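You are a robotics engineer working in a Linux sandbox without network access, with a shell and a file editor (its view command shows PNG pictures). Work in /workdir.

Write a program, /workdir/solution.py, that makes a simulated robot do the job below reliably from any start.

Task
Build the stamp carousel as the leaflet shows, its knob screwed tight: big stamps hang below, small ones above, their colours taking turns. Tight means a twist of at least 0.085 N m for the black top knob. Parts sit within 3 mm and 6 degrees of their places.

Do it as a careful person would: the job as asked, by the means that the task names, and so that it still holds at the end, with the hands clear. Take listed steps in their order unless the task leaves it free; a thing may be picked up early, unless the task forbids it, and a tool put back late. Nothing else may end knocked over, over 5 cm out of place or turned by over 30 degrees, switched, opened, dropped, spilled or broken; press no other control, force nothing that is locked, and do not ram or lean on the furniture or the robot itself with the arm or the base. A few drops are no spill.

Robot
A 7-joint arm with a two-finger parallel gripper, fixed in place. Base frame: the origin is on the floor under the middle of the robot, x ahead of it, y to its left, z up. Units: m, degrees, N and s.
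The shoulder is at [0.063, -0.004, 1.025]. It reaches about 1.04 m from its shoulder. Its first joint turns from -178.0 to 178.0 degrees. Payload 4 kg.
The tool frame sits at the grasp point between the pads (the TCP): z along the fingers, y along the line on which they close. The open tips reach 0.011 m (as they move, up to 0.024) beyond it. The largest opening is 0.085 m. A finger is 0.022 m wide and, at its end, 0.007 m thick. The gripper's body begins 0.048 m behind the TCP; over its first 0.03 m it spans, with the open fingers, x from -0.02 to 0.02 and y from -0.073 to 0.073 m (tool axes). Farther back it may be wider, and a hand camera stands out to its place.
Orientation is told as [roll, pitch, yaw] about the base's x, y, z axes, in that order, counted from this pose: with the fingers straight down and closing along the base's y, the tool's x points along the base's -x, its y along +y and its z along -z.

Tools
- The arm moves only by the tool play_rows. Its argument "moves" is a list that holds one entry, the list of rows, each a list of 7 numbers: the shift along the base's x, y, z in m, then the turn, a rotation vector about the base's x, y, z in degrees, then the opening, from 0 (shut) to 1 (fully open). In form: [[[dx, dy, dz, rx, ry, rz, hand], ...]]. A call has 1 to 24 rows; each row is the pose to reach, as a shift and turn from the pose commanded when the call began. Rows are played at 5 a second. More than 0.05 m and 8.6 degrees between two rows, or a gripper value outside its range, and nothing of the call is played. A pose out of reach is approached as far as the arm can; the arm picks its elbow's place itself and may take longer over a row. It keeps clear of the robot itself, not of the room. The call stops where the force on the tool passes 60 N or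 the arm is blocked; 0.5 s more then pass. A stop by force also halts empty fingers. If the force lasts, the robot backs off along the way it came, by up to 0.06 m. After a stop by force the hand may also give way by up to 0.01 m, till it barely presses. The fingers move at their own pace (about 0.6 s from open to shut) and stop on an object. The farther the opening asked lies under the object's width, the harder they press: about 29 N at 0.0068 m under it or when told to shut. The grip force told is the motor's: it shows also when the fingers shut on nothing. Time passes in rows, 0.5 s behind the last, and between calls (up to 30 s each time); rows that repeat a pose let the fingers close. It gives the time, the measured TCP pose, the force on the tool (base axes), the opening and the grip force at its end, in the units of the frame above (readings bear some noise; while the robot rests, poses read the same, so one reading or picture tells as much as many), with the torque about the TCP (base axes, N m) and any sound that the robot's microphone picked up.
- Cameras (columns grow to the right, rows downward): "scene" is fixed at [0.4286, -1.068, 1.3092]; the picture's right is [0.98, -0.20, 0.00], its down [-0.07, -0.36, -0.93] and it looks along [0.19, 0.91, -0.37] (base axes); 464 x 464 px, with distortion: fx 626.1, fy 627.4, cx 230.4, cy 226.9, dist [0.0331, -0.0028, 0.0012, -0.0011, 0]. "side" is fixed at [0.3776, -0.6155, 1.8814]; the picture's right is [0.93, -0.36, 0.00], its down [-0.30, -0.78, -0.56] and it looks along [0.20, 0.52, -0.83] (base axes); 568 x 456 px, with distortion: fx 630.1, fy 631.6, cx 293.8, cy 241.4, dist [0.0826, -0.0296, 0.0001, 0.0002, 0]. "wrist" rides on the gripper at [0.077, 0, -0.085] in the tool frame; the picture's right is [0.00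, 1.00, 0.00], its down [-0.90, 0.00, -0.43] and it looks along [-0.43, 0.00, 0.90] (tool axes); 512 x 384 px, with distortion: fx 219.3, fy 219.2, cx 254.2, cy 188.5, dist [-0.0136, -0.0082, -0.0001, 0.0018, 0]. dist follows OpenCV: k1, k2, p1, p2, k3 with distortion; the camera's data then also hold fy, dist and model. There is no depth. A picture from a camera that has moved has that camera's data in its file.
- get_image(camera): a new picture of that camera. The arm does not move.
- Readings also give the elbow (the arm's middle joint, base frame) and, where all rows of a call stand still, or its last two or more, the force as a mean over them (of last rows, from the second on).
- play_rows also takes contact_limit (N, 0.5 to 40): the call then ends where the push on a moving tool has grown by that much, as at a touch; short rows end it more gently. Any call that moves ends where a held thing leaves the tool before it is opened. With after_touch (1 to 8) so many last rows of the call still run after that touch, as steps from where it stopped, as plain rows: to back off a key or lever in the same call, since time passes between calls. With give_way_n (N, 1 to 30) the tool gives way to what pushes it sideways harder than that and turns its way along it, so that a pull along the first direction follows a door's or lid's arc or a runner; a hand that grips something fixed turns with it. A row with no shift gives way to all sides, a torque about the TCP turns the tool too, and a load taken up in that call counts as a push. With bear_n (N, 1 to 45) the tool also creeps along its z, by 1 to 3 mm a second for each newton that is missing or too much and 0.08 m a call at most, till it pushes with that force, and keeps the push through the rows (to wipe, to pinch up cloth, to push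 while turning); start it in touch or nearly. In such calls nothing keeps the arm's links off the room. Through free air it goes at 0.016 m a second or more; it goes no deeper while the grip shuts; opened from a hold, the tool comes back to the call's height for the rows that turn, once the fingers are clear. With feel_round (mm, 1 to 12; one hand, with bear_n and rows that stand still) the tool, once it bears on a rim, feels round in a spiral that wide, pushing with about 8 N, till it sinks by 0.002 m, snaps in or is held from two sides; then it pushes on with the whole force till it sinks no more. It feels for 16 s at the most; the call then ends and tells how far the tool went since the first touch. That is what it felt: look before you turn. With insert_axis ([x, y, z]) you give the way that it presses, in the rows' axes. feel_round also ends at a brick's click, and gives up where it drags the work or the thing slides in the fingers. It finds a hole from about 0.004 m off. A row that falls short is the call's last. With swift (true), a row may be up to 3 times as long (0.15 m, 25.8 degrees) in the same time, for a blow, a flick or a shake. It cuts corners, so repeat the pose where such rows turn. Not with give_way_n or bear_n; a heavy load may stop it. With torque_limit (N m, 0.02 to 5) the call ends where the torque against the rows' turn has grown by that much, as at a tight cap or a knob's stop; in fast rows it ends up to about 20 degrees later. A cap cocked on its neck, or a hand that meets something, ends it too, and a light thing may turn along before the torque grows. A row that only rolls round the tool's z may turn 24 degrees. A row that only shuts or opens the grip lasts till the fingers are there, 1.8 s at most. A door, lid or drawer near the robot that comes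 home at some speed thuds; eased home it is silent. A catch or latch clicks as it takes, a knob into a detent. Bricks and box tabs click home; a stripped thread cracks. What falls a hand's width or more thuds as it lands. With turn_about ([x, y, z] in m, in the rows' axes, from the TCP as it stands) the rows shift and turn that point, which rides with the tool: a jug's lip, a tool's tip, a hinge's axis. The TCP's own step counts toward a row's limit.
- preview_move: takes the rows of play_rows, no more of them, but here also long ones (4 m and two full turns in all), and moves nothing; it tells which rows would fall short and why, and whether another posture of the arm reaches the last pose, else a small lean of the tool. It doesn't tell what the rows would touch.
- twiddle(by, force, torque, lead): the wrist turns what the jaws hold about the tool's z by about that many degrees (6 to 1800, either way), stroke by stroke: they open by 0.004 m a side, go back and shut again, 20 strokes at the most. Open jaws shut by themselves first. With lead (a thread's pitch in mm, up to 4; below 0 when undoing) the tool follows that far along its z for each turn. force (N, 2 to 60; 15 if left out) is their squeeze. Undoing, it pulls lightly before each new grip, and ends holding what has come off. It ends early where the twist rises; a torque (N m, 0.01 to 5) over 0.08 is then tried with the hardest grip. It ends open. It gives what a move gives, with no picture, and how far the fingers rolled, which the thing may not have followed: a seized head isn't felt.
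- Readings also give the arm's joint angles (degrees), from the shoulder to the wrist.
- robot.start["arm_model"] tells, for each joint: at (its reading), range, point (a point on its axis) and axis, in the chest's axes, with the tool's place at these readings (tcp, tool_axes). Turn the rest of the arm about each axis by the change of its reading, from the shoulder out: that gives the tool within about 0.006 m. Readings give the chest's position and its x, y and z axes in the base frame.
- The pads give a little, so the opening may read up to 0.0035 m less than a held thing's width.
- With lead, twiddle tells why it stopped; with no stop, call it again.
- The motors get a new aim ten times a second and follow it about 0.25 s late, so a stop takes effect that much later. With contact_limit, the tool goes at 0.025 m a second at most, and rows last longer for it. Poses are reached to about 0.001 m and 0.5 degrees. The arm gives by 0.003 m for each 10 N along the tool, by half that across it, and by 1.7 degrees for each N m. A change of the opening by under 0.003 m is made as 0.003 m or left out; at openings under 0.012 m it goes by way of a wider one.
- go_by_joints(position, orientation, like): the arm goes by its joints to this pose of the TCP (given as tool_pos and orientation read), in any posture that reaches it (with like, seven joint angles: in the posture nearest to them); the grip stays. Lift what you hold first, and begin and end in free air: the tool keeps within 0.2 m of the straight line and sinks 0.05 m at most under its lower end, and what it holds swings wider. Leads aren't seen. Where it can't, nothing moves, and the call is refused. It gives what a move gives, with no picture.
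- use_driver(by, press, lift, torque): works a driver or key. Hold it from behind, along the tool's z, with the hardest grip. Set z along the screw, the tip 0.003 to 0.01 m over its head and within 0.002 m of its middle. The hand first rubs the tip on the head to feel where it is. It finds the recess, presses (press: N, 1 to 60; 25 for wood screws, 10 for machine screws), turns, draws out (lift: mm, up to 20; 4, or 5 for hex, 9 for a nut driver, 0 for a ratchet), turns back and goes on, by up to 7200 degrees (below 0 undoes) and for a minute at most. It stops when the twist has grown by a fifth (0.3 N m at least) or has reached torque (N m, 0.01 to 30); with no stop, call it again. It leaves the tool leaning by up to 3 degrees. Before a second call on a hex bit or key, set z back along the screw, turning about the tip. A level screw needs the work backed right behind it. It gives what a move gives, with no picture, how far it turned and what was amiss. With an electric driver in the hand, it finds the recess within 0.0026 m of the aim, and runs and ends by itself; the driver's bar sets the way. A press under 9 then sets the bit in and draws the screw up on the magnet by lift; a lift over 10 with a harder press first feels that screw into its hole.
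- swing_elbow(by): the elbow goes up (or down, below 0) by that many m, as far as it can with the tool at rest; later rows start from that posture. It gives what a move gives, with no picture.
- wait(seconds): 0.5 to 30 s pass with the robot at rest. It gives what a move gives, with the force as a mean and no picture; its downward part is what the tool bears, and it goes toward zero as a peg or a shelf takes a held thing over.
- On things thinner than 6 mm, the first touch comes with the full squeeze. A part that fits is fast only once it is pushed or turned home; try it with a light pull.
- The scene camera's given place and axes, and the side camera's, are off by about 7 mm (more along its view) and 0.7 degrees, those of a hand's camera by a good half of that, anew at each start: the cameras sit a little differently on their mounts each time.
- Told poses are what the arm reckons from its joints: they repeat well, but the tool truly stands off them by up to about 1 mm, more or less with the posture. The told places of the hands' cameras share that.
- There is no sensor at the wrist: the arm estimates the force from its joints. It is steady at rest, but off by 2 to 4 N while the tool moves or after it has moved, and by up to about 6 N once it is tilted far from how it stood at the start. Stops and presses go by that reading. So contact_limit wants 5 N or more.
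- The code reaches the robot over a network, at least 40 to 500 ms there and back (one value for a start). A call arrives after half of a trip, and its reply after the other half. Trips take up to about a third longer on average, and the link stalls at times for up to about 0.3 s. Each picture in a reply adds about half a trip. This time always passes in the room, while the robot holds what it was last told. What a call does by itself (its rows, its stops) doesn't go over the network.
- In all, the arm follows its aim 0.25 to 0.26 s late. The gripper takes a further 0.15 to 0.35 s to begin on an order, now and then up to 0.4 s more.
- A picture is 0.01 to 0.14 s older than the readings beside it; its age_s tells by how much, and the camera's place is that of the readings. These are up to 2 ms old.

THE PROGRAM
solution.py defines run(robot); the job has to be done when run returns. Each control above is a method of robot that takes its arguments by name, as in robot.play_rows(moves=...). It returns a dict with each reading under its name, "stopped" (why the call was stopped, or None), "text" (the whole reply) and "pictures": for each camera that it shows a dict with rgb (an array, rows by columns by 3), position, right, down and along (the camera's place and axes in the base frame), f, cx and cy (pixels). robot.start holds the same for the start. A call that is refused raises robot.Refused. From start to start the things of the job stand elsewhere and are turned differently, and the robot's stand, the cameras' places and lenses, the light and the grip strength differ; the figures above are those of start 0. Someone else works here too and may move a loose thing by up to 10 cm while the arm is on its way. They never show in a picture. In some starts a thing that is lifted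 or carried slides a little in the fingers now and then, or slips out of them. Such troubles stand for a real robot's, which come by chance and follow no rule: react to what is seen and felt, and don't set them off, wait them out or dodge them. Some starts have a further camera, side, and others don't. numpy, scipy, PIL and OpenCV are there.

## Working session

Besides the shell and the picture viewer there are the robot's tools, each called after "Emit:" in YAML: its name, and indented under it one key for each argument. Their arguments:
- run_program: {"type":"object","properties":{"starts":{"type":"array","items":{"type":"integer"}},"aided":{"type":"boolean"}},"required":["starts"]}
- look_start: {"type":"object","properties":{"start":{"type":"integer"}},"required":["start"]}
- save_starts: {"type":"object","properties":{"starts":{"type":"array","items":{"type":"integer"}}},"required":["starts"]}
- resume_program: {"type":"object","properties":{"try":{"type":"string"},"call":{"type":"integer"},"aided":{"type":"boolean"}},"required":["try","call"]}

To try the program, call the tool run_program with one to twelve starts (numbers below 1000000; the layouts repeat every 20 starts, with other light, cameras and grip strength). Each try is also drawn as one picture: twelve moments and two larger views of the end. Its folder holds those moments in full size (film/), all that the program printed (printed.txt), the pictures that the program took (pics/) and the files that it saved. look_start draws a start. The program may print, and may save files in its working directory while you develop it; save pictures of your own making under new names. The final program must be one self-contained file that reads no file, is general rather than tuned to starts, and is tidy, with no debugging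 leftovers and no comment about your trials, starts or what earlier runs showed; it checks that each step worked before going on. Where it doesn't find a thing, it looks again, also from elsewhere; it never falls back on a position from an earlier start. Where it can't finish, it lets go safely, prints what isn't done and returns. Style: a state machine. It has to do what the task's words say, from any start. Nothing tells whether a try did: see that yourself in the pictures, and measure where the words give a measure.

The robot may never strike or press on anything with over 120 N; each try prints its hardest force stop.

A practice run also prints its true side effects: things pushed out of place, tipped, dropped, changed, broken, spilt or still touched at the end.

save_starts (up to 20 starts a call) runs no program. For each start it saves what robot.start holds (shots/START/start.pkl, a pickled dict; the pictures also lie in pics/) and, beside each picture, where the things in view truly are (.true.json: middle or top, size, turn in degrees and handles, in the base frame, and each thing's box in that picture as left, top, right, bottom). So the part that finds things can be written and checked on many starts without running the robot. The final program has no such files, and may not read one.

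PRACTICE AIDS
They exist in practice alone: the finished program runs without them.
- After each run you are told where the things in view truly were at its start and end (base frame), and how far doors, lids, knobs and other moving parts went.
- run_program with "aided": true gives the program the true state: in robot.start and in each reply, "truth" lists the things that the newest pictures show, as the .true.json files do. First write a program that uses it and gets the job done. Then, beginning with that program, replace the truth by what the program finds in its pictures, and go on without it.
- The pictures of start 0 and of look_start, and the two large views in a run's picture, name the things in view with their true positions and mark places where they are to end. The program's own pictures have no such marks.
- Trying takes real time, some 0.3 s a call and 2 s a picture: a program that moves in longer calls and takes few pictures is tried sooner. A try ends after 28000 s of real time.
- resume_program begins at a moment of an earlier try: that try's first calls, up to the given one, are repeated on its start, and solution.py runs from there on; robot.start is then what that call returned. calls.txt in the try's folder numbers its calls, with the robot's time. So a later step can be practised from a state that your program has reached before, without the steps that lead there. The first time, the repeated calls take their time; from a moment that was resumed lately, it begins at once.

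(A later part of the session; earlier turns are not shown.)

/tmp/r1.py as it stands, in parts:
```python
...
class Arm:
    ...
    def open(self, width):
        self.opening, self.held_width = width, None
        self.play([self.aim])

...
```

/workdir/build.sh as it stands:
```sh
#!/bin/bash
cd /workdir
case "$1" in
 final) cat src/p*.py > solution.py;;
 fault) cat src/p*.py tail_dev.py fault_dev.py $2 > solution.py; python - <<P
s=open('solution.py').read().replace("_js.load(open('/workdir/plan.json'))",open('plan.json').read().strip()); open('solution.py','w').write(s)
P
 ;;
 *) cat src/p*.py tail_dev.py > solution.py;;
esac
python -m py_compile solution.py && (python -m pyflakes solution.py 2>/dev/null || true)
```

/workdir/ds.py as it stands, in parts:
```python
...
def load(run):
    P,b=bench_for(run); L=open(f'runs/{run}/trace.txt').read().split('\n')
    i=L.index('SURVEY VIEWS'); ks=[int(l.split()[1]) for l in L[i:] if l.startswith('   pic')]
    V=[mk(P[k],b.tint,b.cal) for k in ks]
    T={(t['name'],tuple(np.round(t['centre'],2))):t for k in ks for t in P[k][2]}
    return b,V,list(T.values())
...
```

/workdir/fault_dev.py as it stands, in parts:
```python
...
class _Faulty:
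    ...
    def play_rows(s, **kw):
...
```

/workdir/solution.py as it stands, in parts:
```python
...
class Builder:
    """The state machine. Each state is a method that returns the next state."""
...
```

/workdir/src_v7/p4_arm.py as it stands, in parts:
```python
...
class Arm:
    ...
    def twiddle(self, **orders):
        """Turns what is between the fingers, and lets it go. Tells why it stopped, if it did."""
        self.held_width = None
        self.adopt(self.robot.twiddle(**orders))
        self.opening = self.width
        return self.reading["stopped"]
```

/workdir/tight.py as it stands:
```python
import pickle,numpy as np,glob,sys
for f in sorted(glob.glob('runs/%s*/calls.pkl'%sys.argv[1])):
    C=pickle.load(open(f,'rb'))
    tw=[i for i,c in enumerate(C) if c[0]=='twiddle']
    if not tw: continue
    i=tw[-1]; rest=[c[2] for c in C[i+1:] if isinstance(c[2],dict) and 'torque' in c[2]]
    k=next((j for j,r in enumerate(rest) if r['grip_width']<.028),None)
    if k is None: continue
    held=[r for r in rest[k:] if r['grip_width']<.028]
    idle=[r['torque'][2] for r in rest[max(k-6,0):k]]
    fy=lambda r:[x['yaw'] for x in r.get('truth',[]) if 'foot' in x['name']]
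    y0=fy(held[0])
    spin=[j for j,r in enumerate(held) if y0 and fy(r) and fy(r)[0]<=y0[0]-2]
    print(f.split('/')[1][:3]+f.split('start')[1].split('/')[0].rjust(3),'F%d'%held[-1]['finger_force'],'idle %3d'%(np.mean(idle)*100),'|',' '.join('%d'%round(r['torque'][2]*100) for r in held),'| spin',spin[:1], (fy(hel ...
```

Emit:
run_program:
  starts: [1,35,37,43,44,49,54,55,57]
  aided: true

```text
start 1: the program ran to its end; ended at 1004 s after 425 calls; force stops 0; side effects: none; picture: runs/040_start1/film.png
truly, at the start (base frame, m): carousel foot middle [0.716, 0.049, 0.841], turned -88.0 degrees; steel sleeve middle [0.564, 0.106, 0.772], turned -88.0 degrees; white washer middle [0.617, 0.108, 0.754], turned -88.0 degrees; big stamp wheel middle [0.727, 0.224, 0.756], turned -88.0 degrees; big red stamp middle [0.615, 0.174, 0.773], turned -88.0 degrees; big blue stamp middle [0.557, 0.172, 0.773], turned -88.0 degrees; big red stamp middle [0.613, 0.236, 0.773], turned -88.0 degrees; big blue stamp middle [0.555, 0.234, 0.773], turned -88.0 degrees; big red stamp middle [0.553, 0.296, 0.773], turned -88.0 degrees; big blue stamp middle [0.611, 0.298, 0.773], turned -88.0 degrees; steel sleeve middle [0.567, -0.018, 0.772], turned -88.0 degrees; white washer middle [0.62, -0.016, 0.754], turned -88.0 degrees; small stamp wheel middle [0.745, -0.115, 0.756], turned -88.0 degrees; small green stamp middle [0.622, -0.082, 0.768], turned -88.0 degrees; small yellow stamp middle [0.564, -0.084, 0.768], turned -88.0 degrees; small green stamp middle [0.624, -0.144, 0.768], turned -88.0 degrees
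truly, at the end (base frame, m): carousel foot middle [0.715, 0.048, 0.841], turned -88.0 degrees; steel sleeve middle [0.716, 0.048, 0.788], turned -118.0 degrees; white washer middle [0.716, 0.048, 0.817], turned 83.0 degrees; big stamp wheel middle [0.716, 0.048, 0.831], turned -89.0 degrees; big red stamp middle [0.665, 0.076, 0.81], turned -147.0 degrees; big blue stamp middle [0.714, 0.105, 0.81], turned 152.0 degrees; big red stamp middle [0.765, 0.079, 0.81], turned 93.0 degrees; big blue stamp middle [0.766, 0.021, 0.81], turned 32.0 degrees; big red stamp middle [0.718, -0.009, 0.81], turned -27.0 degrees; big blue stamp middle [0.666, 0.017, 0.81], turned -86.0 degrees; steel sleeve middle [0.715, 0.048, 0.871], turned -86.0 degrees; white washer middle [0.716, 0.048, 0.9], turned -121.0 degrees; small stamp wheel middle [0.715, 0.048, 0.914], turned -90.0 degrees; small green stamp middle [0.681, 0.068, 0.896], turned -150.0 degrees; small yellow stamp middle [0.715, 0.089, 0.896], turned 149.0 degrees; small green stamp middle [0.749, 0.069, 0.896], turned 89.0 degrees
The carousel is built, and its knob is tight.

start 35: the program ran to its end; ended at 1009 s after 448 calls; force stops 0; side effects: none; picture: runs/040_start35/film.png
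truly, at the start (base frame, m): carousel foot middle [0.715, 0.05, 0.841], turned -90.0 degrees; steel sleeve middle [0.565, 0.112, 0.772], turned -90.0 degrees; white washer middle [0.618, 0.112, 0.754], turned -90.0 degrees; big stamp wheel middle [0.732, 0.225, 0.756], turned -90.0 degrees; big red stamp middle [0.618, 0.178, 0.773], turned -90.0 degrees; big blue stamp middle [0.56, 0.178, 0.773], turned -90.0 degrees; big red stamp middle [0.618, 0.24, 0.773], turned -90.0 degrees; big blue stamp middle [0.56, 0.24, 0.773], turned -90.0 degrees; big red stamp middle [0.56, 0.302, 0.773], turned -90.0 degrees; big blue stamp middle [0.618, 0.302, 0.773], turned -90.0 degrees; steel sleeve middle [0.565, -0.012, 0.772], turned -90.0 degrees; white washer middle [0.618, -0.012, 0.754], turned -90.0 degrees; small stamp wheel middle [0.74, -0.115, 0.756], turned -90.0 degrees; small green stamp middle [0.618, -0.078, 0.768], turned -90.0 degrees; small yellow stamp middle [0.56, -0.078, 0.768], turned -90.0 degrees; small green stamp middle [0.618, -0.14, 0.768], turned -90.0 degrees
truly, at the end (base frame, m): carousel foot middle [0.715, 0.05, 0.841], turned -89.0 degrees; steel sleeve middle [0.715, 0.05, 0.788], turned -120.0 degrees; white washer middle [0.715, 0.049, 0.817], turned 68.0 degrees; big stamp wheel middle [0.715, 0.05, 0.831], turned -89.0 degrees; big red stamp middle [0.665, 0.078, 0.81], turned -147.0 degrees; big blue stamp middle [0.713, 0.107, 0.81], turned 152.0 degrees; big red stamp middle [0.763, 0.079, 0.81], turned 93.0 degrees; big blue stamp middle [0.765, 0.022, 0.81], turned 34.0 degrees; big red stamp middle [0.717, -0.007, 0.81], turned -26.0 degrees; big blue stamp middle [0.668, 0.02, 0.81], turned -87.0 degrees; steel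 sleeve middle [0.715, 0.05, 0.871], turned -84.0 degrees; white washer middle [0.715, 0.05, 0.9], turned -115.0 degrees; small stamp wheel middle [0.715, 0.05, 0.914], turned -89.0 degrees; small green stamp middle [0.68, 0.069, 0.896], turned -146.0 degrees; small yellow stamp middle [0.714, 0.089, 0.896], turned 151.0 degrees; small green stamp middle [0.749, 0.071, 0.896], turned 91.0 degrees
Setback in HANG: the part slipped out of the fingers
The carousel is built, and its knob is tight.

start 37: the program ran to its end; ended at 877 s after 426 calls; force stops 0; side effects: none; picture: runs/040_start37/film.png
truly, at the start (base frame, m): carousel foot middle [0.725, 0.061, 0.841], turned -88.0 degrees; steel sleeve middle [0.573, 0.119, 0.772], turned -88.0 degrees; white washer middle [0.626, 0.12, 0.754], turned -88.0 degrees; big stamp wheel middle [0.737, 0.237, 0.756], turned -88.0 degrees; big red stamp middle [0.624, 0.186, 0.773], turned -88.0 degrees; big blue stamp middle [0.566, 0.184, 0.773], turned -88.0 degrees; big red stamp middle [0.622, 0.248, 0.773], turned -88.0 degrees; big blue stamp middle [0.564, 0.246, 0.773], turned -88.0 degrees; big red stamp middle [0.563, 0.308, 0.773], turned -88.0 degrees; big blue stamp middle [0.62, 0.31, 0.773], turned -88.0 degrees; steel sleeve middle [0.577, -0.005, 0.772], turned -88.0 degrees; white washer middle [0.63, -0.004, 0.754], turned -88.0 degrees; small stamp wheel middle [0.755, -0.103, 0.756], turned -88.0 degrees; small green stamp middle [0.632, -0.07, 0.768], turned -88.0 degrees; small yellow stamp middle [0.574, -0.072, 0.768], turned -88.0 degrees; small green stamp middle [0.634, -0.132, 0.768], turned -88.0 degrees
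truly, at the end (base frame, m): carousel foot middle [0.724, 0.061, 0.841], turned -86.0 degrees; steel sleeve middle [0.724, 0.061, 0.788], turned -86.0 degrees; white washer middle [0.724, 0.061, 0.817], turned 28.0 degrees; big stamp wheel middle [0.724, 0.061, 0.831], turned -86.0 degrees; big red stamp middle [0.672, 0.088, 0.81], turned -146.0 degrees; big blue stamp middle [0.72, 0.118, 0.81], turned 154.0 degrees; big red stamp middle [0.772, 0.093, 0.81], turned 94.0 degrees; big blue stamp middle [0.776, 0.036, 0.81], turned 35.0 degrees; big red stamp middle [0.728, 0.004, 0.81], turned -24.0 degrees; big blue stamp middle [0.676, 0.028, 0.81], turned -85.0 degrees; steel sleeve middle [0.724, 0.061, 0.871], turned -85.0 degrees; white washer middle [0.724, 0.061, 0.9], turned -113.0 degrees; small stamp wheel middle [0.724, 0.061, 0.914], turned -87.0 degrees; small green stamp middle [0.689, 0.078, 0.896], turned -147.0 degrees; small yellow stamp middle [0.723, 0.1, 0.896], turned 153.0 degrees; small green stamp middle [0.758, 0.082, 0.896], turned 92.0 degrees
The carousel is built, and its knob is tight.

start 43: the program ran to its end; ended at 919 s after 470 calls; force stops 0; side effects: none; picture: runs/040_start43/film.png
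truly, at the start (base frame, m): carousel foot middle [0.723, 0.013, 0.841], turned -88.0 degrees; steel sleeve middle [0.571, 0.069, 0.772], turned -88.0 degrees; white washer middle [0.624, 0.072, 0.754], turned -88.0 degrees; big stamp wheel middle [0.733, 0.189, 0.756], turned -88.0 degrees; big red stamp middle [0.621, 0.137, 0.773], turned -88.0 degrees; big blue stamp middle [0.563, 0.135, 0.773], turned -88.0 degrees; big red stamp middle [0.619, 0.199, 0.773], turned -88.0 degrees; big blue stamp middle [0.561, 0.197, 0.773], turned -88.0 degrees; big red stamp middle [0.558, 0.259, 0.773], turned -88.0 degrees; big blue stamp middle [0.616, 0.261, 0.773], turned -88.0 degrees; steel sleeve middle [0.576, -0.054, 0.772], turned -88.0 degrees; white washer middle [0.629, -0.052, 0.754], turned -88.0 degrees; small stamp wheel middle [0.754, -0.151, 0.756], turned -88.0 degrees; small green stamp middle [0.631, -0.118, 0.768], turned -88.0 degrees; small yellow stamp middle [0.573, -0.121, 0.768], turned -88.0 degrees; small green stamp middle [0.634, -0.18, 0.768], turned -88.0 degrees
truly, at the end (base frame, m): carousel foot middle [0.723, 0.014, 0.841], turned -87.0 degrees; steel sleeve middle [0.723, 0.014, 0.871], turned -85.0 degrees; white washer middle [0.724, 0.014, 0.817], turned 65.0 degrees; big stamp wheel middle [0.724, 0.014, 0.831], turned -87.0 degrees; big red stamp middle [0.672, 0.04, 0.81], turned -145.0 degrees; big blue stamp middle [0.721, 0.071, 0.81], turned 154.0 degrees; big red stamp middle [0.772, 0.045, 0.81], turned 94.0 degrees; big blue stamp middle [0.775, -0.012, 0.81], turned 35.0 degrees; big red stamp middle [0.727, -0.044, 0.81], turned -25.0 degrees; big blue stamp middle [0.675, -0.018, 0.81], turned -85.0 degrees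; steel sleeve middle [0.724, 0.014, 0.788], turned -95.0 degrees; white washer middle [0.724, 0.014, 0.9], turned -143.0 degrees; small stamp wheel middle [0.723, 0.014, 0.914], turned -87.0 degrees; small green stamp middle [0.688, 0.032, 0.896], turned -146.0 degrees; small yellow stamp middle [0.722, 0.053, 0.896], turned 152.0 degrees; small green stamp middle [0.757, 0.035, 0.896], turned 92.0 degrees
Setback in THREAD: the part slipped out of the fingers
Setback in HANG: the part slipped out of the fingers
The carousel is built, and its knob is tight.

start 44: the program ran to its end; ended at 860 s after 428 calls; force stops 0; side effects: none; picture: runs/040_start44/film.png
truly, at the start (base frame, m): carousel foot middle [0.719, 0.064, 0.841], turned -90.0 degrees; steel sleeve middle [0.569, 0.125, 0.772], turned -90.0 degrees; white washer middle [0.622, 0.125, 0.754], turned -90.0 degrees; big stamp wheel middle [0.735, 0.239, 0.756], turned -90.0 degrees; big red stamp middle [0.621, 0.191, 0.773], turned -90.0 degrees; big blue stamp middle [0.563, 0.191, 0.773], turned -90.0 degrees; big red stamp middle [0.621, 0.253, 0.773], turned -90.0 degrees; big blue stamp middle [0.563, 0.253, 0.773], turned -90.0 degrees; big red stamp middle [0.563, 0.315, 0.773], turned -90.0 degrees; big blue stamp middle [0.621, 0.315, 0.773], turned -90.0 degrees; steel sleeve middle [0.569, 0.001, 0.772], turned -90.0 degrees; white washer middle [0.622, 0.001, 0.754], turned -90.0 degrees; small stamp wheel middle [0.745, -0.101, 0.756], turned -90.0 degrees; small green stamp middle [0.623, -0.065, 0.768], turned -90.0 degrees; small yellow stamp middle [0.565, -0.065, 0.768], turned -90.0 degrees; small green stamp middle [0.623, -0.127, 0.768], turned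 -90.0 degrees
truly, at the end (base frame, m): carousel foot middle [0.719, 0.063, 0.841], turned -89.0 degrees; steel sleeve middle [0.719, 0.063, 0.788], turned -89.0 degrees; white washer middle [0.719, 0.062, 0.9], turned -151.0 degrees; big stamp wheel middle [0.719, 0.063, 0.831], turned -89.0 degrees; big red stamp middle [0.669, 0.091, 0.81], turned -146.0 degrees; big blue stamp middle [0.718, 0.12, 0.81], turned 153.0 degrees; big red stamp middle [0.768, 0.092, 0.81], turned 93.0 degrees; big blue stamp middle [0.77, 0.035, 0.81], turned 34.0 degrees; big red stamp middle [0.72, 0.005, 0.81], turned -26.0 degrees; big blue stamp middle [0.669, 0.032, 0.81], turned -86.0 degrees; steel sleeve middle [0.718, 0.063, 0.871], turned -86.0 degrees; white washer middle [0.719, 0.063, 0.817], turned -127.0 degrees; small stamp wheel middle [0.719, 0.063, 0.914], turned -89.0 degrees; small green stamp middle [0.683, 0.082, 0.896], turned -148.0 degrees; small yellow stamp middle [0.718, 0.102, 0.896], turned 150.0 degrees; small green stamp middle [0.754, 0.083, 0.896], turned 91.0 degrees
The carousel is built, and its knob is tight.

start 49: the program ran to its end; ended at 996 s after 439 calls; force stops 0; side effects: none; picture: runs/040_start49/film.png
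truly, at the start (base frame, m): carousel foot middle [0.725, 0.057, 0.841], turned -87.0 degrees; steel sleeve middle [0.572, 0.111, 0.772], turned -87.0 degrees; white washer middle [0.625, 0.114, 0.754], turned -87.0 degrees; big stamp wheel middle [0.733, 0.232, 0.756], turned -87.0 degrees; big red stamp middle [0.621, 0.18, 0.773], turned -87.0 degrees; big blue stamp middle [0.563, 0.177, 0.773], turned -87.0 degrees; big red stamp middle [0.618, 0.241, 0.773], turned -87.0 degrees; big blue stamp middle [0.56, 0.238, 0.773], turned -87.0 degrees; big red stamp middle [0.557, 0.3, 0.773], turned -87.0 degrees; big blue stamp middle [0.615, 0.303, 0.773], turned -87.0 degrees; steel sleeve middle [0.578, -0.013, 0.772], turned -87.0 degrees; white washer middle [0.631, -0.01, 0.754], turned -87.0 degrees; small stamp wheel middle [0.758, -0.107, 0.756], turned -87.0 degrees; small green stamp middle [0.635, -0.076, 0.768], turned -87.0 degrees; small yellow stamp middle [0.577, -0.079, 0.768], turned -87.0 degrees; small green stamp middle [0.638, -0.138, 0.768], turned -87.0 degrees
truly, at the end (base frame, m): carousel foot middle [0.724, 0.055, 0.841], turned -88.0 degrees; steel sleeve middle [0.724, 0.055, 0.871], turned -87.0 degrees; white washer middle [0.724, 0.056, 0.9], turned -127.0 degrees; big stamp wheel middle [0.724, 0.055, 0.831], turned -88.0 degrees; big red stamp middle [0.673, 0.082, 0.81], turned -149.0 degrees; big blue stamp middle [0.722, 0.112, 0.81], turned 151.0 degrees; big red stamp middle [0.772, 0.086, 0.81], turned 92.0 degrees; big blue stamp middle [0.775, 0.029, 0.81], turned 34.0 degrees; big red stamp middle [0.727, -0.001, 0.81], turned -27.0 degrees; big blue stamp middle [0.676, 0.024, 0.81], turned -87.0 degrees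; steel sleeve middle [0.724, 0.056, 0.788], turned -102.0 degrees; white washer middle [0.724, 0.055, 0.817], turned -82.0 degrees; small stamp wheel middle [0.724, 0.055, 0.914], turned -88.0 degrees; small green stamp middle [0.689, 0.073, 0.896], turned -150.0 degrees; small yellow stamp middle [0.723, 0.094, 0.896], turned 149.0 degrees; small green stamp middle [0.758, 0.075, 0.896], turned 89.0 degrees
The carousel is built, and its knob is tight.

start 54: the program ran to its end; ended at 949 s after 481 calls; force stops 0; side effects: none; picture: runs/040_start54/film.png
truly, at the start (base frame, m): carousel foot middle [0.712, 0.061, 0.841], turned -88.0 degrees; steel sleeve middle [0.56, 0.118, 0.772], turned -88.0 degrees; white washer middle [0.613, 0.12, 0.754], turned -88.0 degrees; big stamp wheel middle [0.724, 0.236, 0.756], turned -88.0 degrees; big red stamp middle [0.611, 0.186, 0.773], turned -88.0 degrees; big blue stamp middle [0.553, 0.184, 0.773], turned -88.0 degrees; big red stamp middle [0.609, 0.248, 0.773], turned -88.0 degrees; big blue stamp middle [0.551, 0.246, 0.773], turned -88.0 degrees; big red stamp middle [0.55, 0.308, 0.773], turned -88.0 degrees; big blue stamp middle [0.607, 0.31, 0.773], turned -88.0 degrees; steel sleeve middle [0.564, -0.006, 0.772], turned -88.0 degrees; white washer middle [0.617, -0.004, 0.754], turned -88.0 degrees; small stamp wheel middle [0.742, -0.103, 0.756], turned -88.0 degrees; small green stamp middle [0.619, -0.07, 0.768], turned -88.0 degrees; small yellow stamp middle [0.561, -0.072, 0.768], turned -88.0 degrees; small green stamp middle [0.621, -0.132, 0.768], turned -88.0 degrees
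truly, at the end (base frame, m): carousel foot middle [0.712, 0.06, 0.841], turned -88.0 degrees; steel sleeve middle [0.712, 0.06, 0.871], turned -85.0 degrees; white washer middle [0.712, 0.06, 0.817], turned 42.0 degrees; big stamp wheel middle [0.712, 0.06, 0.831], turned -88.0 degrees; big red stamp middle [0.661, 0.087, 0.81], turned -147.0 degrees; big blue stamp middle [0.71, 0.117, 0.81], turned 152.0 degrees; big red stamp middle [0.76, 0.091, 0.81], turned 93.0 degrees; big blue stamp middle [0.763, 0.034, 0.81], turned 34.0 degrees; big red stamp middle [0.715, 0.002, 0.81], turned -26.0 degrees; big blue stamp middle [0.664, 0.029, 0.81], turned -86.0 degrees; steel sleeve middle [0.712, 0.06, 0.788], turned -56.0 degrees; white washer middle [0.712, 0.061, 0.9], turned -166.0 degrees; small stamp wheel middle [0.712, 0.06, 0.914], turned -88.0 degrees; small green stamp middle [0.677, 0.079, 0.896], turned -149.0 degrees; small yellow stamp middle [0.711, 0.1, 0.896], turned 151.0 degrees; small green stamp middle [0.746, 0.081, 0.896], turned 90.0 degrees
Setback in HANG: the part slipped out of the fingers
Setback in GRASP: the part slipped out of the fingers
Setback in HANG: the part slipped out of the fingers
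The carousel is built, and its knob is tight.

start 55: the program ran to its end; ended at 860 s after 434 calls; force stops 0; side effects: none; picture: runs/040_start55/film.png
truly, at the start (base frame, m): carousel foot middle [0.715, 0.05, 0.841], turned -90.0 degrees; steel sleeve middle [0.565, 0.112, 0.772], turned -90.0 degrees; white washer middle [0.618, 0.112, 0.754], turned -90.0 degrees; big stamp wheel middle [0.732, 0.225, 0.756], turned -90.0 degrees; big red stamp middle [0.618, 0.178, 0.773], turned -90.0 degrees; big blue stamp middle [0.56, 0.178, 0.773], turned -90.0 degrees; big red stamp middle [0.618, 0.24, 0.773], turned -90.0 degrees; big blue stamp middle [0.56, 0.24, 0.773], turned -90.0 degrees; big red stamp middle [0.56, 0.302, 0.773], turned -90.0 degrees; big blue stamp middle [0.618, 0.302, 0.773], turned -90.0 degrees; steel sleeve middle [0.565, -0.012, 0.772], turned -90.0 degrees; white washer middle [0.618, -0.012, 0.754], turned -90.0 degrees; small stamp wheel middle [0.74, -0.115, 0.756], turned -90.0 degrees; small green stamp middle [0.618, -0.078, 0.768], turned -90.0 degrees; small yellow stamp middle [0.56, -0.078, 0.768], turned -90.0 degrees; small green stamp middle [0.618, -0.14, 0.768], turned -90.0 degrees
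truly, at the end (base frame, m): carousel foot middle [0.714, 0.048, 0.841], turned -92.0 degrees; steel sleeve middle [0.714, 0.048, 0.788], turned -121.0 degrees; white washer middle [0.715, 0.048, 0.817], turned 45.0 degrees; big stamp wheel middle [0.714, 0.048, 0.831], turned -92.0 degrees; big red stamp middle [0.665, 0.08, 0.81], turned -149.0 degrees; big blue stamp middle [0.716, 0.106, 0.81], turned 150.0 degrees; big red stamp middle [0.765, 0.075, 0.81], turned 90.0 degrees; big blue stamp middle [0.764, 0.018, 0.81], turned 30.0 degrees; big red stamp middle [0.713, -0.009, 0.81], turned -29.0 degrees; big blue stamp middle [0.663, 0.021, 0.81], turned -89.0 degrees; steel sleeve middle [0.714, 0.049, 0.871], turned -88.0 degrees; white washer middle [0.714, 0.049, 0.9], turned -154.0 degrees; small stamp wheel middle [0.714, 0.049, 0.914], turned -92.0 degrees; small green stamp middle [0.681, 0.069, 0.896], turned -151.0 degrees; small yellow stamp middle [0.716, 0.087, 0.896], turned 148.0 degrees; small green stamp middle [0.749, 0.066, 0.896], turned 88.0 degrees
The carousel is built, and its knob is tight.

start 57: the program ran to its end; ended at 943 s after 437 calls; force stops 0; side effects: none; picture: runs/040_start57/film.png
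truly, at the start (base frame, m): carousel foot middle [0.725, 0.061, 0.841], turned -88.0 degrees; steel sleeve middle [0.573, 0.119, 0.772], turned -88.0 degrees; white washer middle [0.626, 0.12, 0.754], turned -88.0 degrees; big stamp wheel middle [0.737, 0.237, 0.756], turned -88.0 degrees; big red stamp middle [0.624, 0.186, 0.773], turned -88.0 degrees; big blue stamp middle [0.566, 0.184, 0.773], turned -88.0 degrees; big red stamp middle [0.622, 0.248, 0.773], turned -88.0 degrees; big blue stamp middle [0.564, 0.246, 0.773], turned -88.0 degrees; big red stamp middle [0.563, 0.308, 0.773], turned -88.0 degrees; big blue stamp middle [0.62, 0.31, 0.773], turned -88.0 degrees; steel sleeve middle [0.577, -0.005, 0.772], turned -88.0 degrees; white washer middle [0.63, -0.004, 0.754], turned -88.0 degrees; small stamp wheel middle [0.755, -0.103, 0.756], turned -88.0 degrees; small green stamp middle [0.632, -0.07, 0.768], turned -88.0 degrees; small yellow stamp middle [0.574, -0.072, 0.768], turned -88.0 degrees; small green stamp middle [0.634, -0.132, 0.768], turned -88.0 degrees
truly, at the end (base frame, m): carousel foot middle [0.722, 0.06, 0.841], turned -89.0 degrees; steel sleeve middle [0.723, 0.06, 0.788], turned -88.0 degrees; white washer middle [0.723, 0.06, 0.817], turned 79.0 degrees; big stamp wheel middle [0.722, 0.06, 0.831], turned -89.0 degrees; big red stamp middle [0.672, 0.089, 0.81], turned -148.0 degrees; big blue stamp middle [0.722, 0.118, 0.81], turned 151.0 degrees; big red stamp middle [0.772, 0.09, 0.81], turned 92.0 degrees; big blue stamp middle [0.773, 0.032, 0.81], turned 32.0 degrees; big red stamp middle [0.724, 0.002, 0.81], turned -27.0 degrees; big blue stamp middle [0.673, 0.03, 0.81], turned -88.0 degrees; steel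 sleeve middle [0.723, 0.061, 0.871], turned -87.0 degrees; white washer middle [0.723, 0.06, 0.9], turned -144.0 degrees; small stamp wheel middle [0.723, 0.061, 0.914], turned -90.0 degrees; small green stamp middle [0.688, 0.08, 0.896], turned -151.0 degrees; small yellow stamp middle [0.723, 0.1, 0.896], turned 149.0 degrees; small green stamp middle [0.758, 0.08, 0.896], turned 88.0 degrees
The carousel is built, and its knob is tight.
```

```bash
cd /workdir; rm -rf src_v7; cp -r src src_v7; cat > footmove.py <<'E'
import pickle,glob,sys,re,numpy as np
for f in sorted(glob.glob('runs/%s*/calls.pkl'%sys.argv[1])):
    C=pickle.load(open(f,'rb'))
    S=[(float(m[2]),m[1],m[3]) for m in re.finditer(r'^([A-Z_]+) t=(\S+) step=(\d)',open(f.replace('calls.pkl','trace.txt')).read(),re.M)]
    last=None;out=[]
    for i,c in enumerate(C):
        if isinstance(c[2],dict) and c[2].get('truth') and 'time_s' in c[2]:
            p=[np.array(x['centre'][:2])*1000 for x in c[2]['truth'] if 'foot' in x['name']]
            if not p: continue
            if last is not None and np.linalg.norm(p[0]-last)>.6:
                s=[s for s in S if s[0]<c[2]['time_s']][-1]
                k=c[0] if c[0]!='play_rows' else ','.join(x for x in c[1] if x not in('moves','insert_axis'))
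                out.append('%d %s%s[%s] %s'%(i,s[1],s[2],k,(p[0]-last).round(1).tolist()))
            last=p[0]
    print(f.split('/')[1],'; '.join(out))
E
python footmove.py 040; python tight.py 040
```

```text
040_start1 396 MOUNT8[contact_limit] [-1.0, 0.0]; 397 MOUNT8[bear_n,feel_round] [1.0, -1.0]; 402 MOUNT8[] [-1.0, 0.0]
040_start35 419 MOUNT8[bear_n,feel_round] [0.0, -1.0]; 423 MOUNT8[contact_limit] [0.0, 1.0]
040_start37 402 MOUNT8[contact_limit] [-2.0, 0.0]; 420 TIGHTEN8[] [1.0, 0.0]
040_start43 442 MOUNT8[bear_n,feel_round] [1.0, 0.0]; 446 MOUNT8[contact_limit] [-1.0, 0.0]; 448 SCREW8[twiddle] [0.0, 1.0]
040_start44 400 MOUNT8[bear_n,feel_round] [0.0, -2.0]; 401 MOUNT8[bear_n] [0.0, 1.0]; 402 MOUNT8[bear_n] [0.0, -1.0]; 405 MOUNT8[] [0.0, 1.0]
040_start49 403 MOUNT8[bear_n,feel_round] [0.0, -1.0]; 407 MOUNT8[contact_limit] [-1.0, -1.0]; 409 SCREW8[twiddle] [1.0, 1.0]; 424 TIGHTEN8[] [-1.0, -1.0]
040_start54 453 MOUNT8[bear_n,feel_round] [1.0, -1.0]; 454 MOUNT8[bear_n] [-1.0, 0.0]
040_start55 399 MOUNT8[bear_n,feel_round] [0.0, -1.0]; 402 MOUNT8[] [-1.0, 0.0]; 403 MOUNT8[contact_limit] [0.0, 1.0]; 404 MOUNT8[] [-1.0, 0.0]; 405 SCREW8[twiddle] [0.0, 1.0]; 418 TIGHTEN8[] [1.0, 0.0]; 426 TIGHTEN8[] [1.0, -1.0]; 427 TIGHTEN8[] [0.0, -1.0]; 428 TIGHTEN8[] [-1.0, 0.0]; 429 TIGHTEN8[] [0.0, -1.0]
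040_start57 398 MOUNT8[bear_n,feel_round] [1.0, 0.0]; 399 MOUNT8[bear_n] [-1.0, 0.0]; 402 MOUNT8[contact_limit] [-3.0, 2.0]; 403 MOUNT8[] [0.0, -1.0]; 404 SCREW8[twiddle] [0.0, 1.0]; 417 TIGHTEN8[] [0.0, -1.0]; 425 TIGHTEN8[] [1.0, 0.0]; 428 TIGHTEN8[] [0.0, -1.0]; 429 TIGHTEN8[] [0.0, -1.0]; 432 TIGHTEN8[] [-1.0, 0.0]
040  1 F19 idle   4 | 17 16 31 24 45 | spin [] 0.0
040 35 F27 idle   4 | 8 8 19 18 18 24 | spin [] 0.0
040 37 F39 idle   4 | 8 9 26 23 25 | spin [] 0.0
040 43 F42 idle -16 | -5 -1 4 -4 2 | spin [] -1.0
040 44 F27 idle  -1 | -4 -4 16 23 25 | spin [] 0.0
040 49 F20 idle  -8 | -4 -6 -2 3 0 -2 -3 1 -2 -1 1 9 13 | spin [] -1.0
040 54 F23 idle   4 | 6 7 31 15 20 | spin [] -1.0
040 55 F32 idle   8 | 14 11 26 17 25 16 8 16 24 24 18 37 | spin [8] -4.0
040 57 F37 idle   8 | -2 -2 19 18 18 18 13 13 12 6 18 28 20 13 24 30 | spin [11] -5.0
```

```bash
cd /workdir && ./build.sh dev && cat >> solution.py <<'E'

_tighten = Builder.tighten
def _tt(self):
    global TIGHT
    first = not hasattr(self, 'again'); self.again = True
    TIGHT = 5.0 if first else 0.085
    return _tighten(self)
Builder.tighten = _tt
E
python -m py_compile solution.py
```

```text
(no output)
```

Emit:
run_program:
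  starts: [37,44]
  aided: true

```text
start 37: the program ran to its end; ended at 967 s after 494 calls; force stops 0; side effects: none; picture: runs/041_start37/film.png
truly, at the start (base frame, m): carousel foot middle [0.725, 0.061, 0.841], turned -88.0 degrees; steel sleeve middle [0.573, 0.119, 0.772], turned -88.0 degrees; white washer middle [0.626, 0.12, 0.754], turned -88.0 degrees; big stamp wheel middle [0.737, 0.237, 0.756], turned -88.0 degrees; big red stamp middle [0.624, 0.186, 0.773], turned -88.0 degrees; big blue stamp middle [0.566, 0.184, 0.773], turned -88.0 degrees; big red stamp middle [0.622, 0.248, 0.773], turned -88.0 degrees; big blue stamp middle [0.564, 0.246, 0.773], turned -88.0 degrees; big red stamp middle [0.563, 0.308, 0.773], turned -88.0 degrees; big blue stamp middle [0.62, 0.31, 0.773], turned -88.0 degrees; steel sleeve middle [0.577, -0.005, 0.772], turned -88.0 degrees; white washer middle [0.63, -0.004, 0.754], turned -88.0 degrees; small stamp wheel middle [0.755, -0.103, 0.756], turned -88.0 degrees; small green stamp middle [0.632, -0.07, 0.768], turned -88.0 degrees; small yellow stamp middle [0.574, -0.072, 0.768], turned -88.0 degrees; small green stamp middle [0.634, -0.132, 0.768], turned -88.0 degrees
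truly, at the end (base frame, m): carousel foot middle [0.723, 0.061, 0.841], turned -110.0 degrees; steel sleeve middle [0.723, 0.061, 0.788], turned -109.0 degrees; white washer middle [0.723, 0.061, 0.817], turned 45.0 degrees; big stamp wheel middle [0.723, 0.061, 0.831], turned -111.0 degrees; big red stamp middle [0.686, 0.105, 0.81], turned -169.0 degrees; big blue stamp middle [0.743, 0.114, 0.81], turned 130.0 degrees; big red stamp middle [0.78, 0.07, 0.81], turned 70.0 degrees; big blue stamp middle [0.76, 0.016, 0.81], turned 11.0 degrees; big red stamp middle [0.703, 0.007, 0.81], turned -48.0 degrees; big blue stamp middle [0.665, 0.05, 0.81], turned -108.0 degrees; steel sleeve middle [0.723, 0.061, 0.871], turned -108.0 degrees; white washer middle [0.723, 0.061, 0.9], turned -136.0 degrees; small stamp wheel middle [0.723, 0.061, 0.914], turned -110.0 degrees; small green stamp middle [0.698, 0.091, 0.896], turned -170.0 degrees; small yellow stamp middle [0.737, 0.098, 0.896], turned 129.0 degrees; small green stamp middle [0.763, 0.068, 0.896], turned 67.0 degrees
Setback in HANG: the part slipped out of the fingers
Setback in TIGHTEN: the knob does not come tight
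The carousel is built, and its knob is tight.

start 44: the program ran to its end; ended at 908 s after 472 calls; force stops 0; side effects: none; picture: runs/041_start44/film.png
truly, at the start (base frame, m): carousel foot middle [0.719, 0.064, 0.841], turned -90.0 degrees; steel sleeve middle [0.569, 0.125, 0.772], turned -90.0 degrees; white washer middle [0.622, 0.125, 0.754], turned -90.0 degrees; big stamp wheel middle [0.735, 0.239, 0.756], turned -90.0 degrees; big red stamp middle [0.621, 0.191, 0.773], turned -90.0 degrees; big blue stamp middle [0.563, 0.191, 0.773], turned -90.0 degrees; big red stamp middle [0.621, 0.253, 0.773], turned -90.0 degrees; big blue stamp middle [0.563, 0.253, 0.773], turned -90.0 degrees; big red stamp middle [0.563, 0.315, 0.773], turned -90.0 degrees; big blue stamp middle [0.621, 0.315, 0.773], turned -90.0 degrees; steel sleeve middle [0.569, 0.001, 0.772], turned -90.0 degrees; white washer middle [0.622, 0.001, 0.754], turned -90.0 degrees; small stamp wheel middle [0.745, -0.101, 0.756], turned -90.0 degrees; small green stamp middle [0.623, -0.065, 0.768], turned -90.0 degrees; small yellow stamp middle [0.565, -0.065, 0.768], turned -90.0 degrees; small green stamp middle [0.623, -0.127, 0.768], turned -90.0 degrees
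truly, at the end (base frame, m): carousel foot middle [0.719, 0.063, 0.841], turned -90.0 degrees; steel sleeve middle [0.719, 0.063, 0.788], turned -120.0 degrees; white washer middle [0.719, 0.063, 0.9], turned -178.0 degrees; big stamp wheel middle [0.719, 0.063, 0.831], turned -89.0 degrees; big red stamp middle [0.668, 0.091, 0.81], turned -146.0 degrees; big blue stamp middle [0.718, 0.12, 0.81], turned 153.0 degrees; big red stamp middle [0.769, 0.092, 0.81], turned 93.0 degrees; big blue stamp middle [0.769, 0.036, 0.81], turned 33.0 degrees; big red stamp middle [0.72, 0.005, 0.81], turned -27.0 degrees; big blue stamp middle [0.669, 0.033, 0.81], turned -87.0 degrees; steel sleeve middle [0.719, 0.063, 0.871], turned -88.0 degrees; white washer middle [0.719, 0.063, 0.817], turned -110.0 degrees; small stamp wheel middle [0.719, 0.063, 0.914], turned -91.0 degrees; small green stamp middle [0.685, 0.082, 0.896], turned -151.0 degrees; small yellow stamp middle [0.719, 0.101, 0.896], turned 149.0 degrees; small green stamp middle [0.753, 0.081, 0.896], turned 89.0 degrees
Setback in TIGHTEN: the knob does not come tight
The carousel is built, and its knob is tight.
```

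```bash
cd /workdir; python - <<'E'
import pickle,numpy as np
for s in (37,44):
    C=pickle.load(open(f'runs/041_start{s}/calls.pkl','rb'))
    i0=[i for i,c in enumerate(C) if c[0]=='twiddle'][0]
    out=[]
    for i in range(i0,len(C)):
        c=C[i]
        if not(isinstance(c[2],dict) and 'torque' in c[2]): continue
        r=c[2]; fy=[x['yaw'] for x in r.get('truth',[]) if 'foot' in x['name']]
        if c[0]=='twiddle': out.append('\nTW z%.4f j%.0f foot%s %s\n'%(r['tool_pos'][2],r['joint angles'][6],fy,r['text'][-230:].replace('\n',' ') if r['stopped'] else ''))
        elif r['tool_pos'][2]<.965: out.append('%s%d(%d)'%('' if r['grip_width']<.028 else 'o',round(r['torque'][2]*100),fy[0]))
    print(s,' '.join(out))
E
```

```text
37 
TW z0.9615 j-162 foot[-86.0] 
 o3(-86) 
TW z0.9582 j-153 foot[-86.0] 
 o11(-86) 
TW z0.9570 j22 foot[-86.0] 0] elbow: [0.412, 0.0238, 1.2541] chest position: [-0.0001, 0.0, 1.0247] chest axes: [[1.0, 0.0, 0.0], [0.0, 1.0, 0.0], [0.0, 0.0, 1.0]] fingers rolled: 219.0 strokes: 4 stopped: the twist at the wrist rose to the torque asked for
 o5(-86) o5(-86) o8(-86) o9(-86) o14(-86) o19(-86) o10(-86) o13(-86) 19(-86) 19(-86) 30(-86) 33(-86) 32(-86) 26(-86) 24(-86) 16(-86) 16(-86) 24(-87) 24(-88) 10(-89) 36(-89) 21(-91) 26(-92) 17(-93) 11(-94) 17(-94) 18(-95) o7(-96) o17(-96) 
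TW z0.9604 j-92 foot[-102.0] 1.9] elbow: [0.4061, 0.0531, 1.258] chest position: [-0.0001, 0.0, 1.0247] chest axes: [[1.0, 0.0, 0.0], [0.0, 1.0, 0.0], [0.0, 0.0, 1.0]] fingers rolled: 1.0 strokes: 2 stopped: the twist at the wrist rose to the torque asked for
 o6(-102) o1(-102) o5(-102) o6(-102) o7(-102) o7(-102) o11(-102) o14(-102) 3(-102) 10(-102) 23(-102) 21(-102) 17(-102) 14(-102) 16(-103) 8(-104) 19(-105) 17(-106) 12(-107) 27(-108) 24(-109) 31(-109) o11(-110)
44 
TW z0.9602 j-142 foot[-89.0] 
 o-4(-89) 
TW z0.9577 j-143 foot[-89.0] 
 o0(-89) 
TW z0.9569 j-45 foot[-89.0] ] elbow: [0.4059, 0.04, 1.2619] chest position: [-0.0001, 0.0001, 1.0249] chest axes: [[1.0, 0.0, 0.0], [0.0, 1.0, 0.0], [0.0, 0.0, 1.0]] fingers rolled: 73.0 strokes: 3 stopped: the twist at the wrist rose to the torque asked for
 o11(-89) o6(-89) o-4(-89) o0(-89) o2(-89) o2(-89) o10(-89) o15(-89) 9(-89) 8(-89) 25(-89) 18(-89) 19(-89) 19(-89) 7(-89) 8(-89) 22(-89) 23(-89) 18(-89) 15(-89) 34(-89) 35(-89) 42(-89) 47(-89) 46(-89) 33(-89) 40(-89) o10(-89) o8(-89) 
TW z0.9589 j-92 foot[-89.0] ] elbow: [0.403, 0.0571, 1.2609] chest position: [-0.0001, 0.0001, 1.0249] chest axes: [[1.0, 0.0, 0.0], [0.0, 1.0, 0.0], [0.0, 0.0, 1.0]] fingers rolled: 1.0 strokes: 2 stopped: the twist at the wrist rose to the torque asked for
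 o-3(-89) o7(-89) o-6(-89) o-5(-89) o6(-89) o-2(-89) o6(-89) o2(-89) -11(-89) -11(-89) 1(-89) 8(-89) 2(-89) 4(-90) 6(-90) 13(-90) 29(-90) o5(-90)
```

```bash
cd /workdir && python - <<'E'
import pickle
for s in (37,44):
    C=pickle.load(open(f'runs/041_start{s}/calls.pkl','rb'))
    i=[i for i,c in enumerate(C) if c[0]=='twiddle'][0]
    print(s,i+1,C[i+1][2]['time_s'],[l for l in open(f'runs/041_start{s}/calls.txt') if l.split() and l.split()[0]==str(i+1)])
E
cat > solution.py <<'E'
import numpy as np
def run(robot):
    last=[robot.start]
    def row(deg,hand):
        last[0]=robot.play_rows(moves=[[[0,0,0,0,0,deg,hand]]]); return last[0]['torque'][2]
    def test(tag,deg,n):
        o=.04/.085
        row(0,o); idle=[row(deg,o) for _ in range(10)]
        row(0,.0228/.085); row(0,0)
        tw=np.array([row(deg,0) for _ in range(n)])-np.mean(idle)
        row(0,o)
        print(tag,'z',last[0]['tool_pos'][2],'idle %.2f'%np.mean(idle),'mean %.3f'%tw[:10].mean(),(tw*100).round().astype(int).tolist())
    test('loose cw',-1,10); test('loose ccw',1,10)
    for _ in range(4):
        r=robot.twiddle(by=900,force=15,torque=.12,lead=1.0)
        if r['stopped']: break
    test('tight cw',-1,3); test('undo',1,60)
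E
```

```text
37 423 770.4 ['423 770.4 s play_rows\n']
44 406 731.6 ['406 731.6 s play_rows\n']
```

Emit:
resume_program:
  try: "041_start44"
  call: 406
  aided: true

```text
start 44: the program ran to its end; ended at 940 s after 141 calls; force stops 0; side effects: none; picture: runs/042_start44/film.png
truly, at the start (base frame, m): carousel foot middle [0.719, 0.064, 0.841], turned -90.0 degrees; steel sleeve middle [0.569, 0.125, 0.772], turned -90.0 degrees; white washer middle [0.622, 0.125, 0.754], turned -90.0 degrees; big stamp wheel middle [0.735, 0.239, 0.756], turned -90.0 degrees; big red stamp middle [0.621, 0.191, 0.773], turned -90.0 degrees; big blue stamp middle [0.563, 0.191, 0.773], turned -90.0 degrees; big red stamp middle [0.621, 0.253, 0.773], turned -90.0 degrees; big blue stamp middle [0.563, 0.253, 0.773], turned -90.0 degrees; big red stamp middle [0.563, 0.315, 0.773], turned -90.0 degrees; big blue stamp middle [0.621, 0.315, 0.773], turned -90.0 degrees; steel sleeve middle [0.569, 0.001, 0.772], turned -90.0 degrees; white washer middle [0.622, 0.001, 0.754], turned -90.0 degrees; small stamp wheel middle [0.745, -0.101, 0.756], turned -90.0 degrees; small green stamp middle [0.623, -0.065, 0.768], turned -90.0 degrees; small yellow stamp middle [0.565, -0.065, 0.768], turned -90.0 degrees; small green stamp middle [0.623, -0.127, 0.768], turned -90.0 degrees
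truly, at the end (base frame, m): carousel foot middle [0.719, 0.063, 0.841], turned -89.0 degrees; steel sleeve middle [0.72, 0.064, 0.788], turned -120.0 degrees; white washer middle [0.719, 0.063, 0.9], turned -178.0 degrees; big stamp wheel middle [0.72, 0.063, 0.831], turned -89.0 degrees; big red stamp middle [0.669, 0.091, 0.81], turned -146.0 degrees; big blue stamp middle [0.718, 0.12, 0.81], turned 153.0 degrees; big red stamp middle [0.769, 0.093, 0.81], turned 93.0 degrees; big blue stamp middle [0.77, 0.036, 0.81], turned 34.0 degrees; big red stamp middle [0.721, 0.005, 0.81], turned -26.0 degrees; big blue stamp middle [0.67, 0.033, 0.81], turned -87.0 degrees; steel sleeve middle [0.719, 0.063, 0.871], turned -88.0 degrees; white washer middle [0.72, 0.063, 0.817], turned -110.0 degrees; small stamp wheel middle [0.719, 0.063, 0.914], turned -90.0 degrees; small green stamp middle [0.685, 0.082, 0.896], turned -151.0 degrees; small yellow stamp middle [0.72, 0.101, 0.896], turned 149.0 degrees; small green stamp middle [0.754, 0.081, 0.896], turned 89.0 degrees
loose cw z 0.9601 idle -0.02 mean 0.057 [12, 2, 3, 5, 4, 4, -3, 15, 10, 5]
loose ccw z 0.961 idle 0.07 mean -0.036 [-3, -6, 5, -1, -2, -8, -17, -13, 1, 4]
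tight cw z 0.9582 idle 0.05 mean 0.145 [11, 20, 13]
undo z 0.9578 idle 0.02 mean -0.101 [-15, -18, -8, -10, -11, -13, -7, -10, -2, -3, -7, -5, -6, -6, -2, -6, 0, 0, -4, 3, -7, 1, -9, 2, 8, -5, -9, -11, -1, -1, -11, -8, 1, 2, 0, -1, 1, 6, 3, -10, 4, -11, 1, -9, -3, -6, -3, 3, -6, -7, 5, -1, -7, -6, -9, -8, -6, 0, 0, -8]
```

Emit:
resume_program:
  try: "041_start37"
  call: 423
  aided: true

```text
start 37: the program ran to its end; ended at 1001 s after 141 calls; force stops 0; side effects: none; picture: runs/043_start37/film.png
truly, at the start (base frame, m): carousel foot middle [0.725, 0.061, 0.841], turned -88.0 degrees; steel sleeve middle [0.573, 0.119, 0.772], turned -88.0 degrees; white washer middle [0.626, 0.12, 0.754], turned -88.0 degrees; big stamp wheel middle [0.737, 0.237, 0.756], turned -88.0 degrees; big red stamp middle [0.624, 0.186, 0.773], turned -88.0 degrees; big blue stamp middle [0.566, 0.184, 0.773], turned -88.0 degrees; big red stamp middle [0.622, 0.248, 0.773], turned -88.0 degrees; big blue stamp middle [0.564, 0.246, 0.773], turned -88.0 degrees; big red stamp middle [0.563, 0.308, 0.773], turned -88.0 degrees; big blue stamp middle [0.62, 0.31, 0.773], turned -88.0 degrees; steel sleeve middle [0.577, -0.005, 0.772], turned -88.0 degrees; white washer middle [0.63, -0.004, 0.754], turned -88.0 degrees; small stamp wheel middle [0.755, -0.103, 0.756], turned -88.0 degrees; small green stamp middle [0.632, -0.07, 0.768], turned -88.0 degrees; small yellow stamp middle [0.574, -0.072, 0.768], turned -88.0 degrees; small green stamp middle [0.634, -0.132, 0.768], turned -88.0 degrees
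truly, at the end (base frame, m): carousel foot middle [0.723, 0.061, 0.841], turned -80.0 degrees; steel sleeve middle [0.724, 0.061, 0.788], turned -80.0 degrees; white washer middle [0.724, 0.061, 0.817], turned 74.0 degrees; big stamp wheel middle [0.723, 0.061, 0.831], turned -81.0 degrees; big red stamp middle [0.67, 0.082, 0.81], turned -139.0 degrees; big blue stamp middle [0.715, 0.118, 0.81], turned 159.0 degrees; big red stamp middle [0.768, 0.097, 0.81], turned 100.0 degrees; big blue stamp middle [0.778, 0.04, 0.81], turned 41.0 degrees; big red stamp middle [0.733, 0.005, 0.81], turned -18.0 degrees; big blue stamp middle [0.678, 0.024, 0.81], turned -79.0 degrees; steel sleeve middle [0.723, 0.061, 0.871], turned -78.0 degrees; white washer middle [0.724, 0.061, 0.9], turned -106.0 degrees; small stamp wheel middle [0.723, 0.061, 0.914], turned -81.0 degrees; small green stamp middle [0.686, 0.075, 0.896], turned -141.0 degrees; small yellow stamp middle [0.717, 0.101, 0.896], turned 158.0 degrees; small green stamp middle [0.755, 0.087, 0.896], turned 97.0 degrees
loose cw z 0.961 idle 0.01 mean 0.099 [4, 10, 6, 11, 10, 8, 9, 14, 14, 15]
loose ccw z 0.9612 idle 0.10 mean -0.015 [0, -1, -3, -2, -1, -2, -2, 0, -2, -2]
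tight cw z 0.9591 idle 0.02 mean 0.163 [12, 18, 18]
undo z 0.9585 idle 0.04 mean -0.153 [-18, -15, -18, -16, -16, -20, -14, -12, -16, -10, -12, -10, -3, -4, -2, 0, -2, -6, 0, 1, 6, -12, -10, -6, -3, -4, 4, -2, -2, -2, 0, 0, -2, 2, 0, 6, 4, 4, 4, 6, 6, 4, -2, 1, 4, 2, 4, 2, 1, 2, 0, 2, 6, 1, 2, 8, 6, 4, 4, 8]
```

```bash
cd /workdir; cat > solution.py <<'E'
import numpy as np
def run(robot):
    last=[robot.start]; o=.04/.085
    def row(deg,hand):
        last[0]=robot.play_rows(moves=[[[0,0,0,0,0,deg,hand]]]); return last[0]['torque'][2]
    def fy(): return [x['yaw'] for x in last[0].get('truth',[]) if 'foot' in x['name']]
    def test(tag,deg,n):
        row(0,o); idle=[row(deg,o) for _ in range(8)][2:]
        row(0,.0228/.085); row(0,0); y0=fy()
        tw=np.array([row(deg,0) for _ in range(n)])-np.mean(idle)
        y1=fy(); row(0,o)
        print(tag,'idle %.2f'%np.mean(idle),' '.join('%d'%round(t*100) for t in tw),'foot',y0,y1)
    for torque,n in ((.12,0),(.12,8),(.12,13),(.2,0),(.12,3),(.2,3)):
        for _ in range(4):
            last[0]=r=robot.twiddle(by=900,force=15,torque=torque,lead=1.0)
            if r['stopped']: break
        print('TW',torque,r['fingers rolled'] if 'fingers rolled' in r else '',r['strokes'] if 'strokes' in r else '',r['tool_pos'],fy())
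        if n: test('  cw',-1,n)
        test('  undo',1,30)
E
```

```text
(no output)
```

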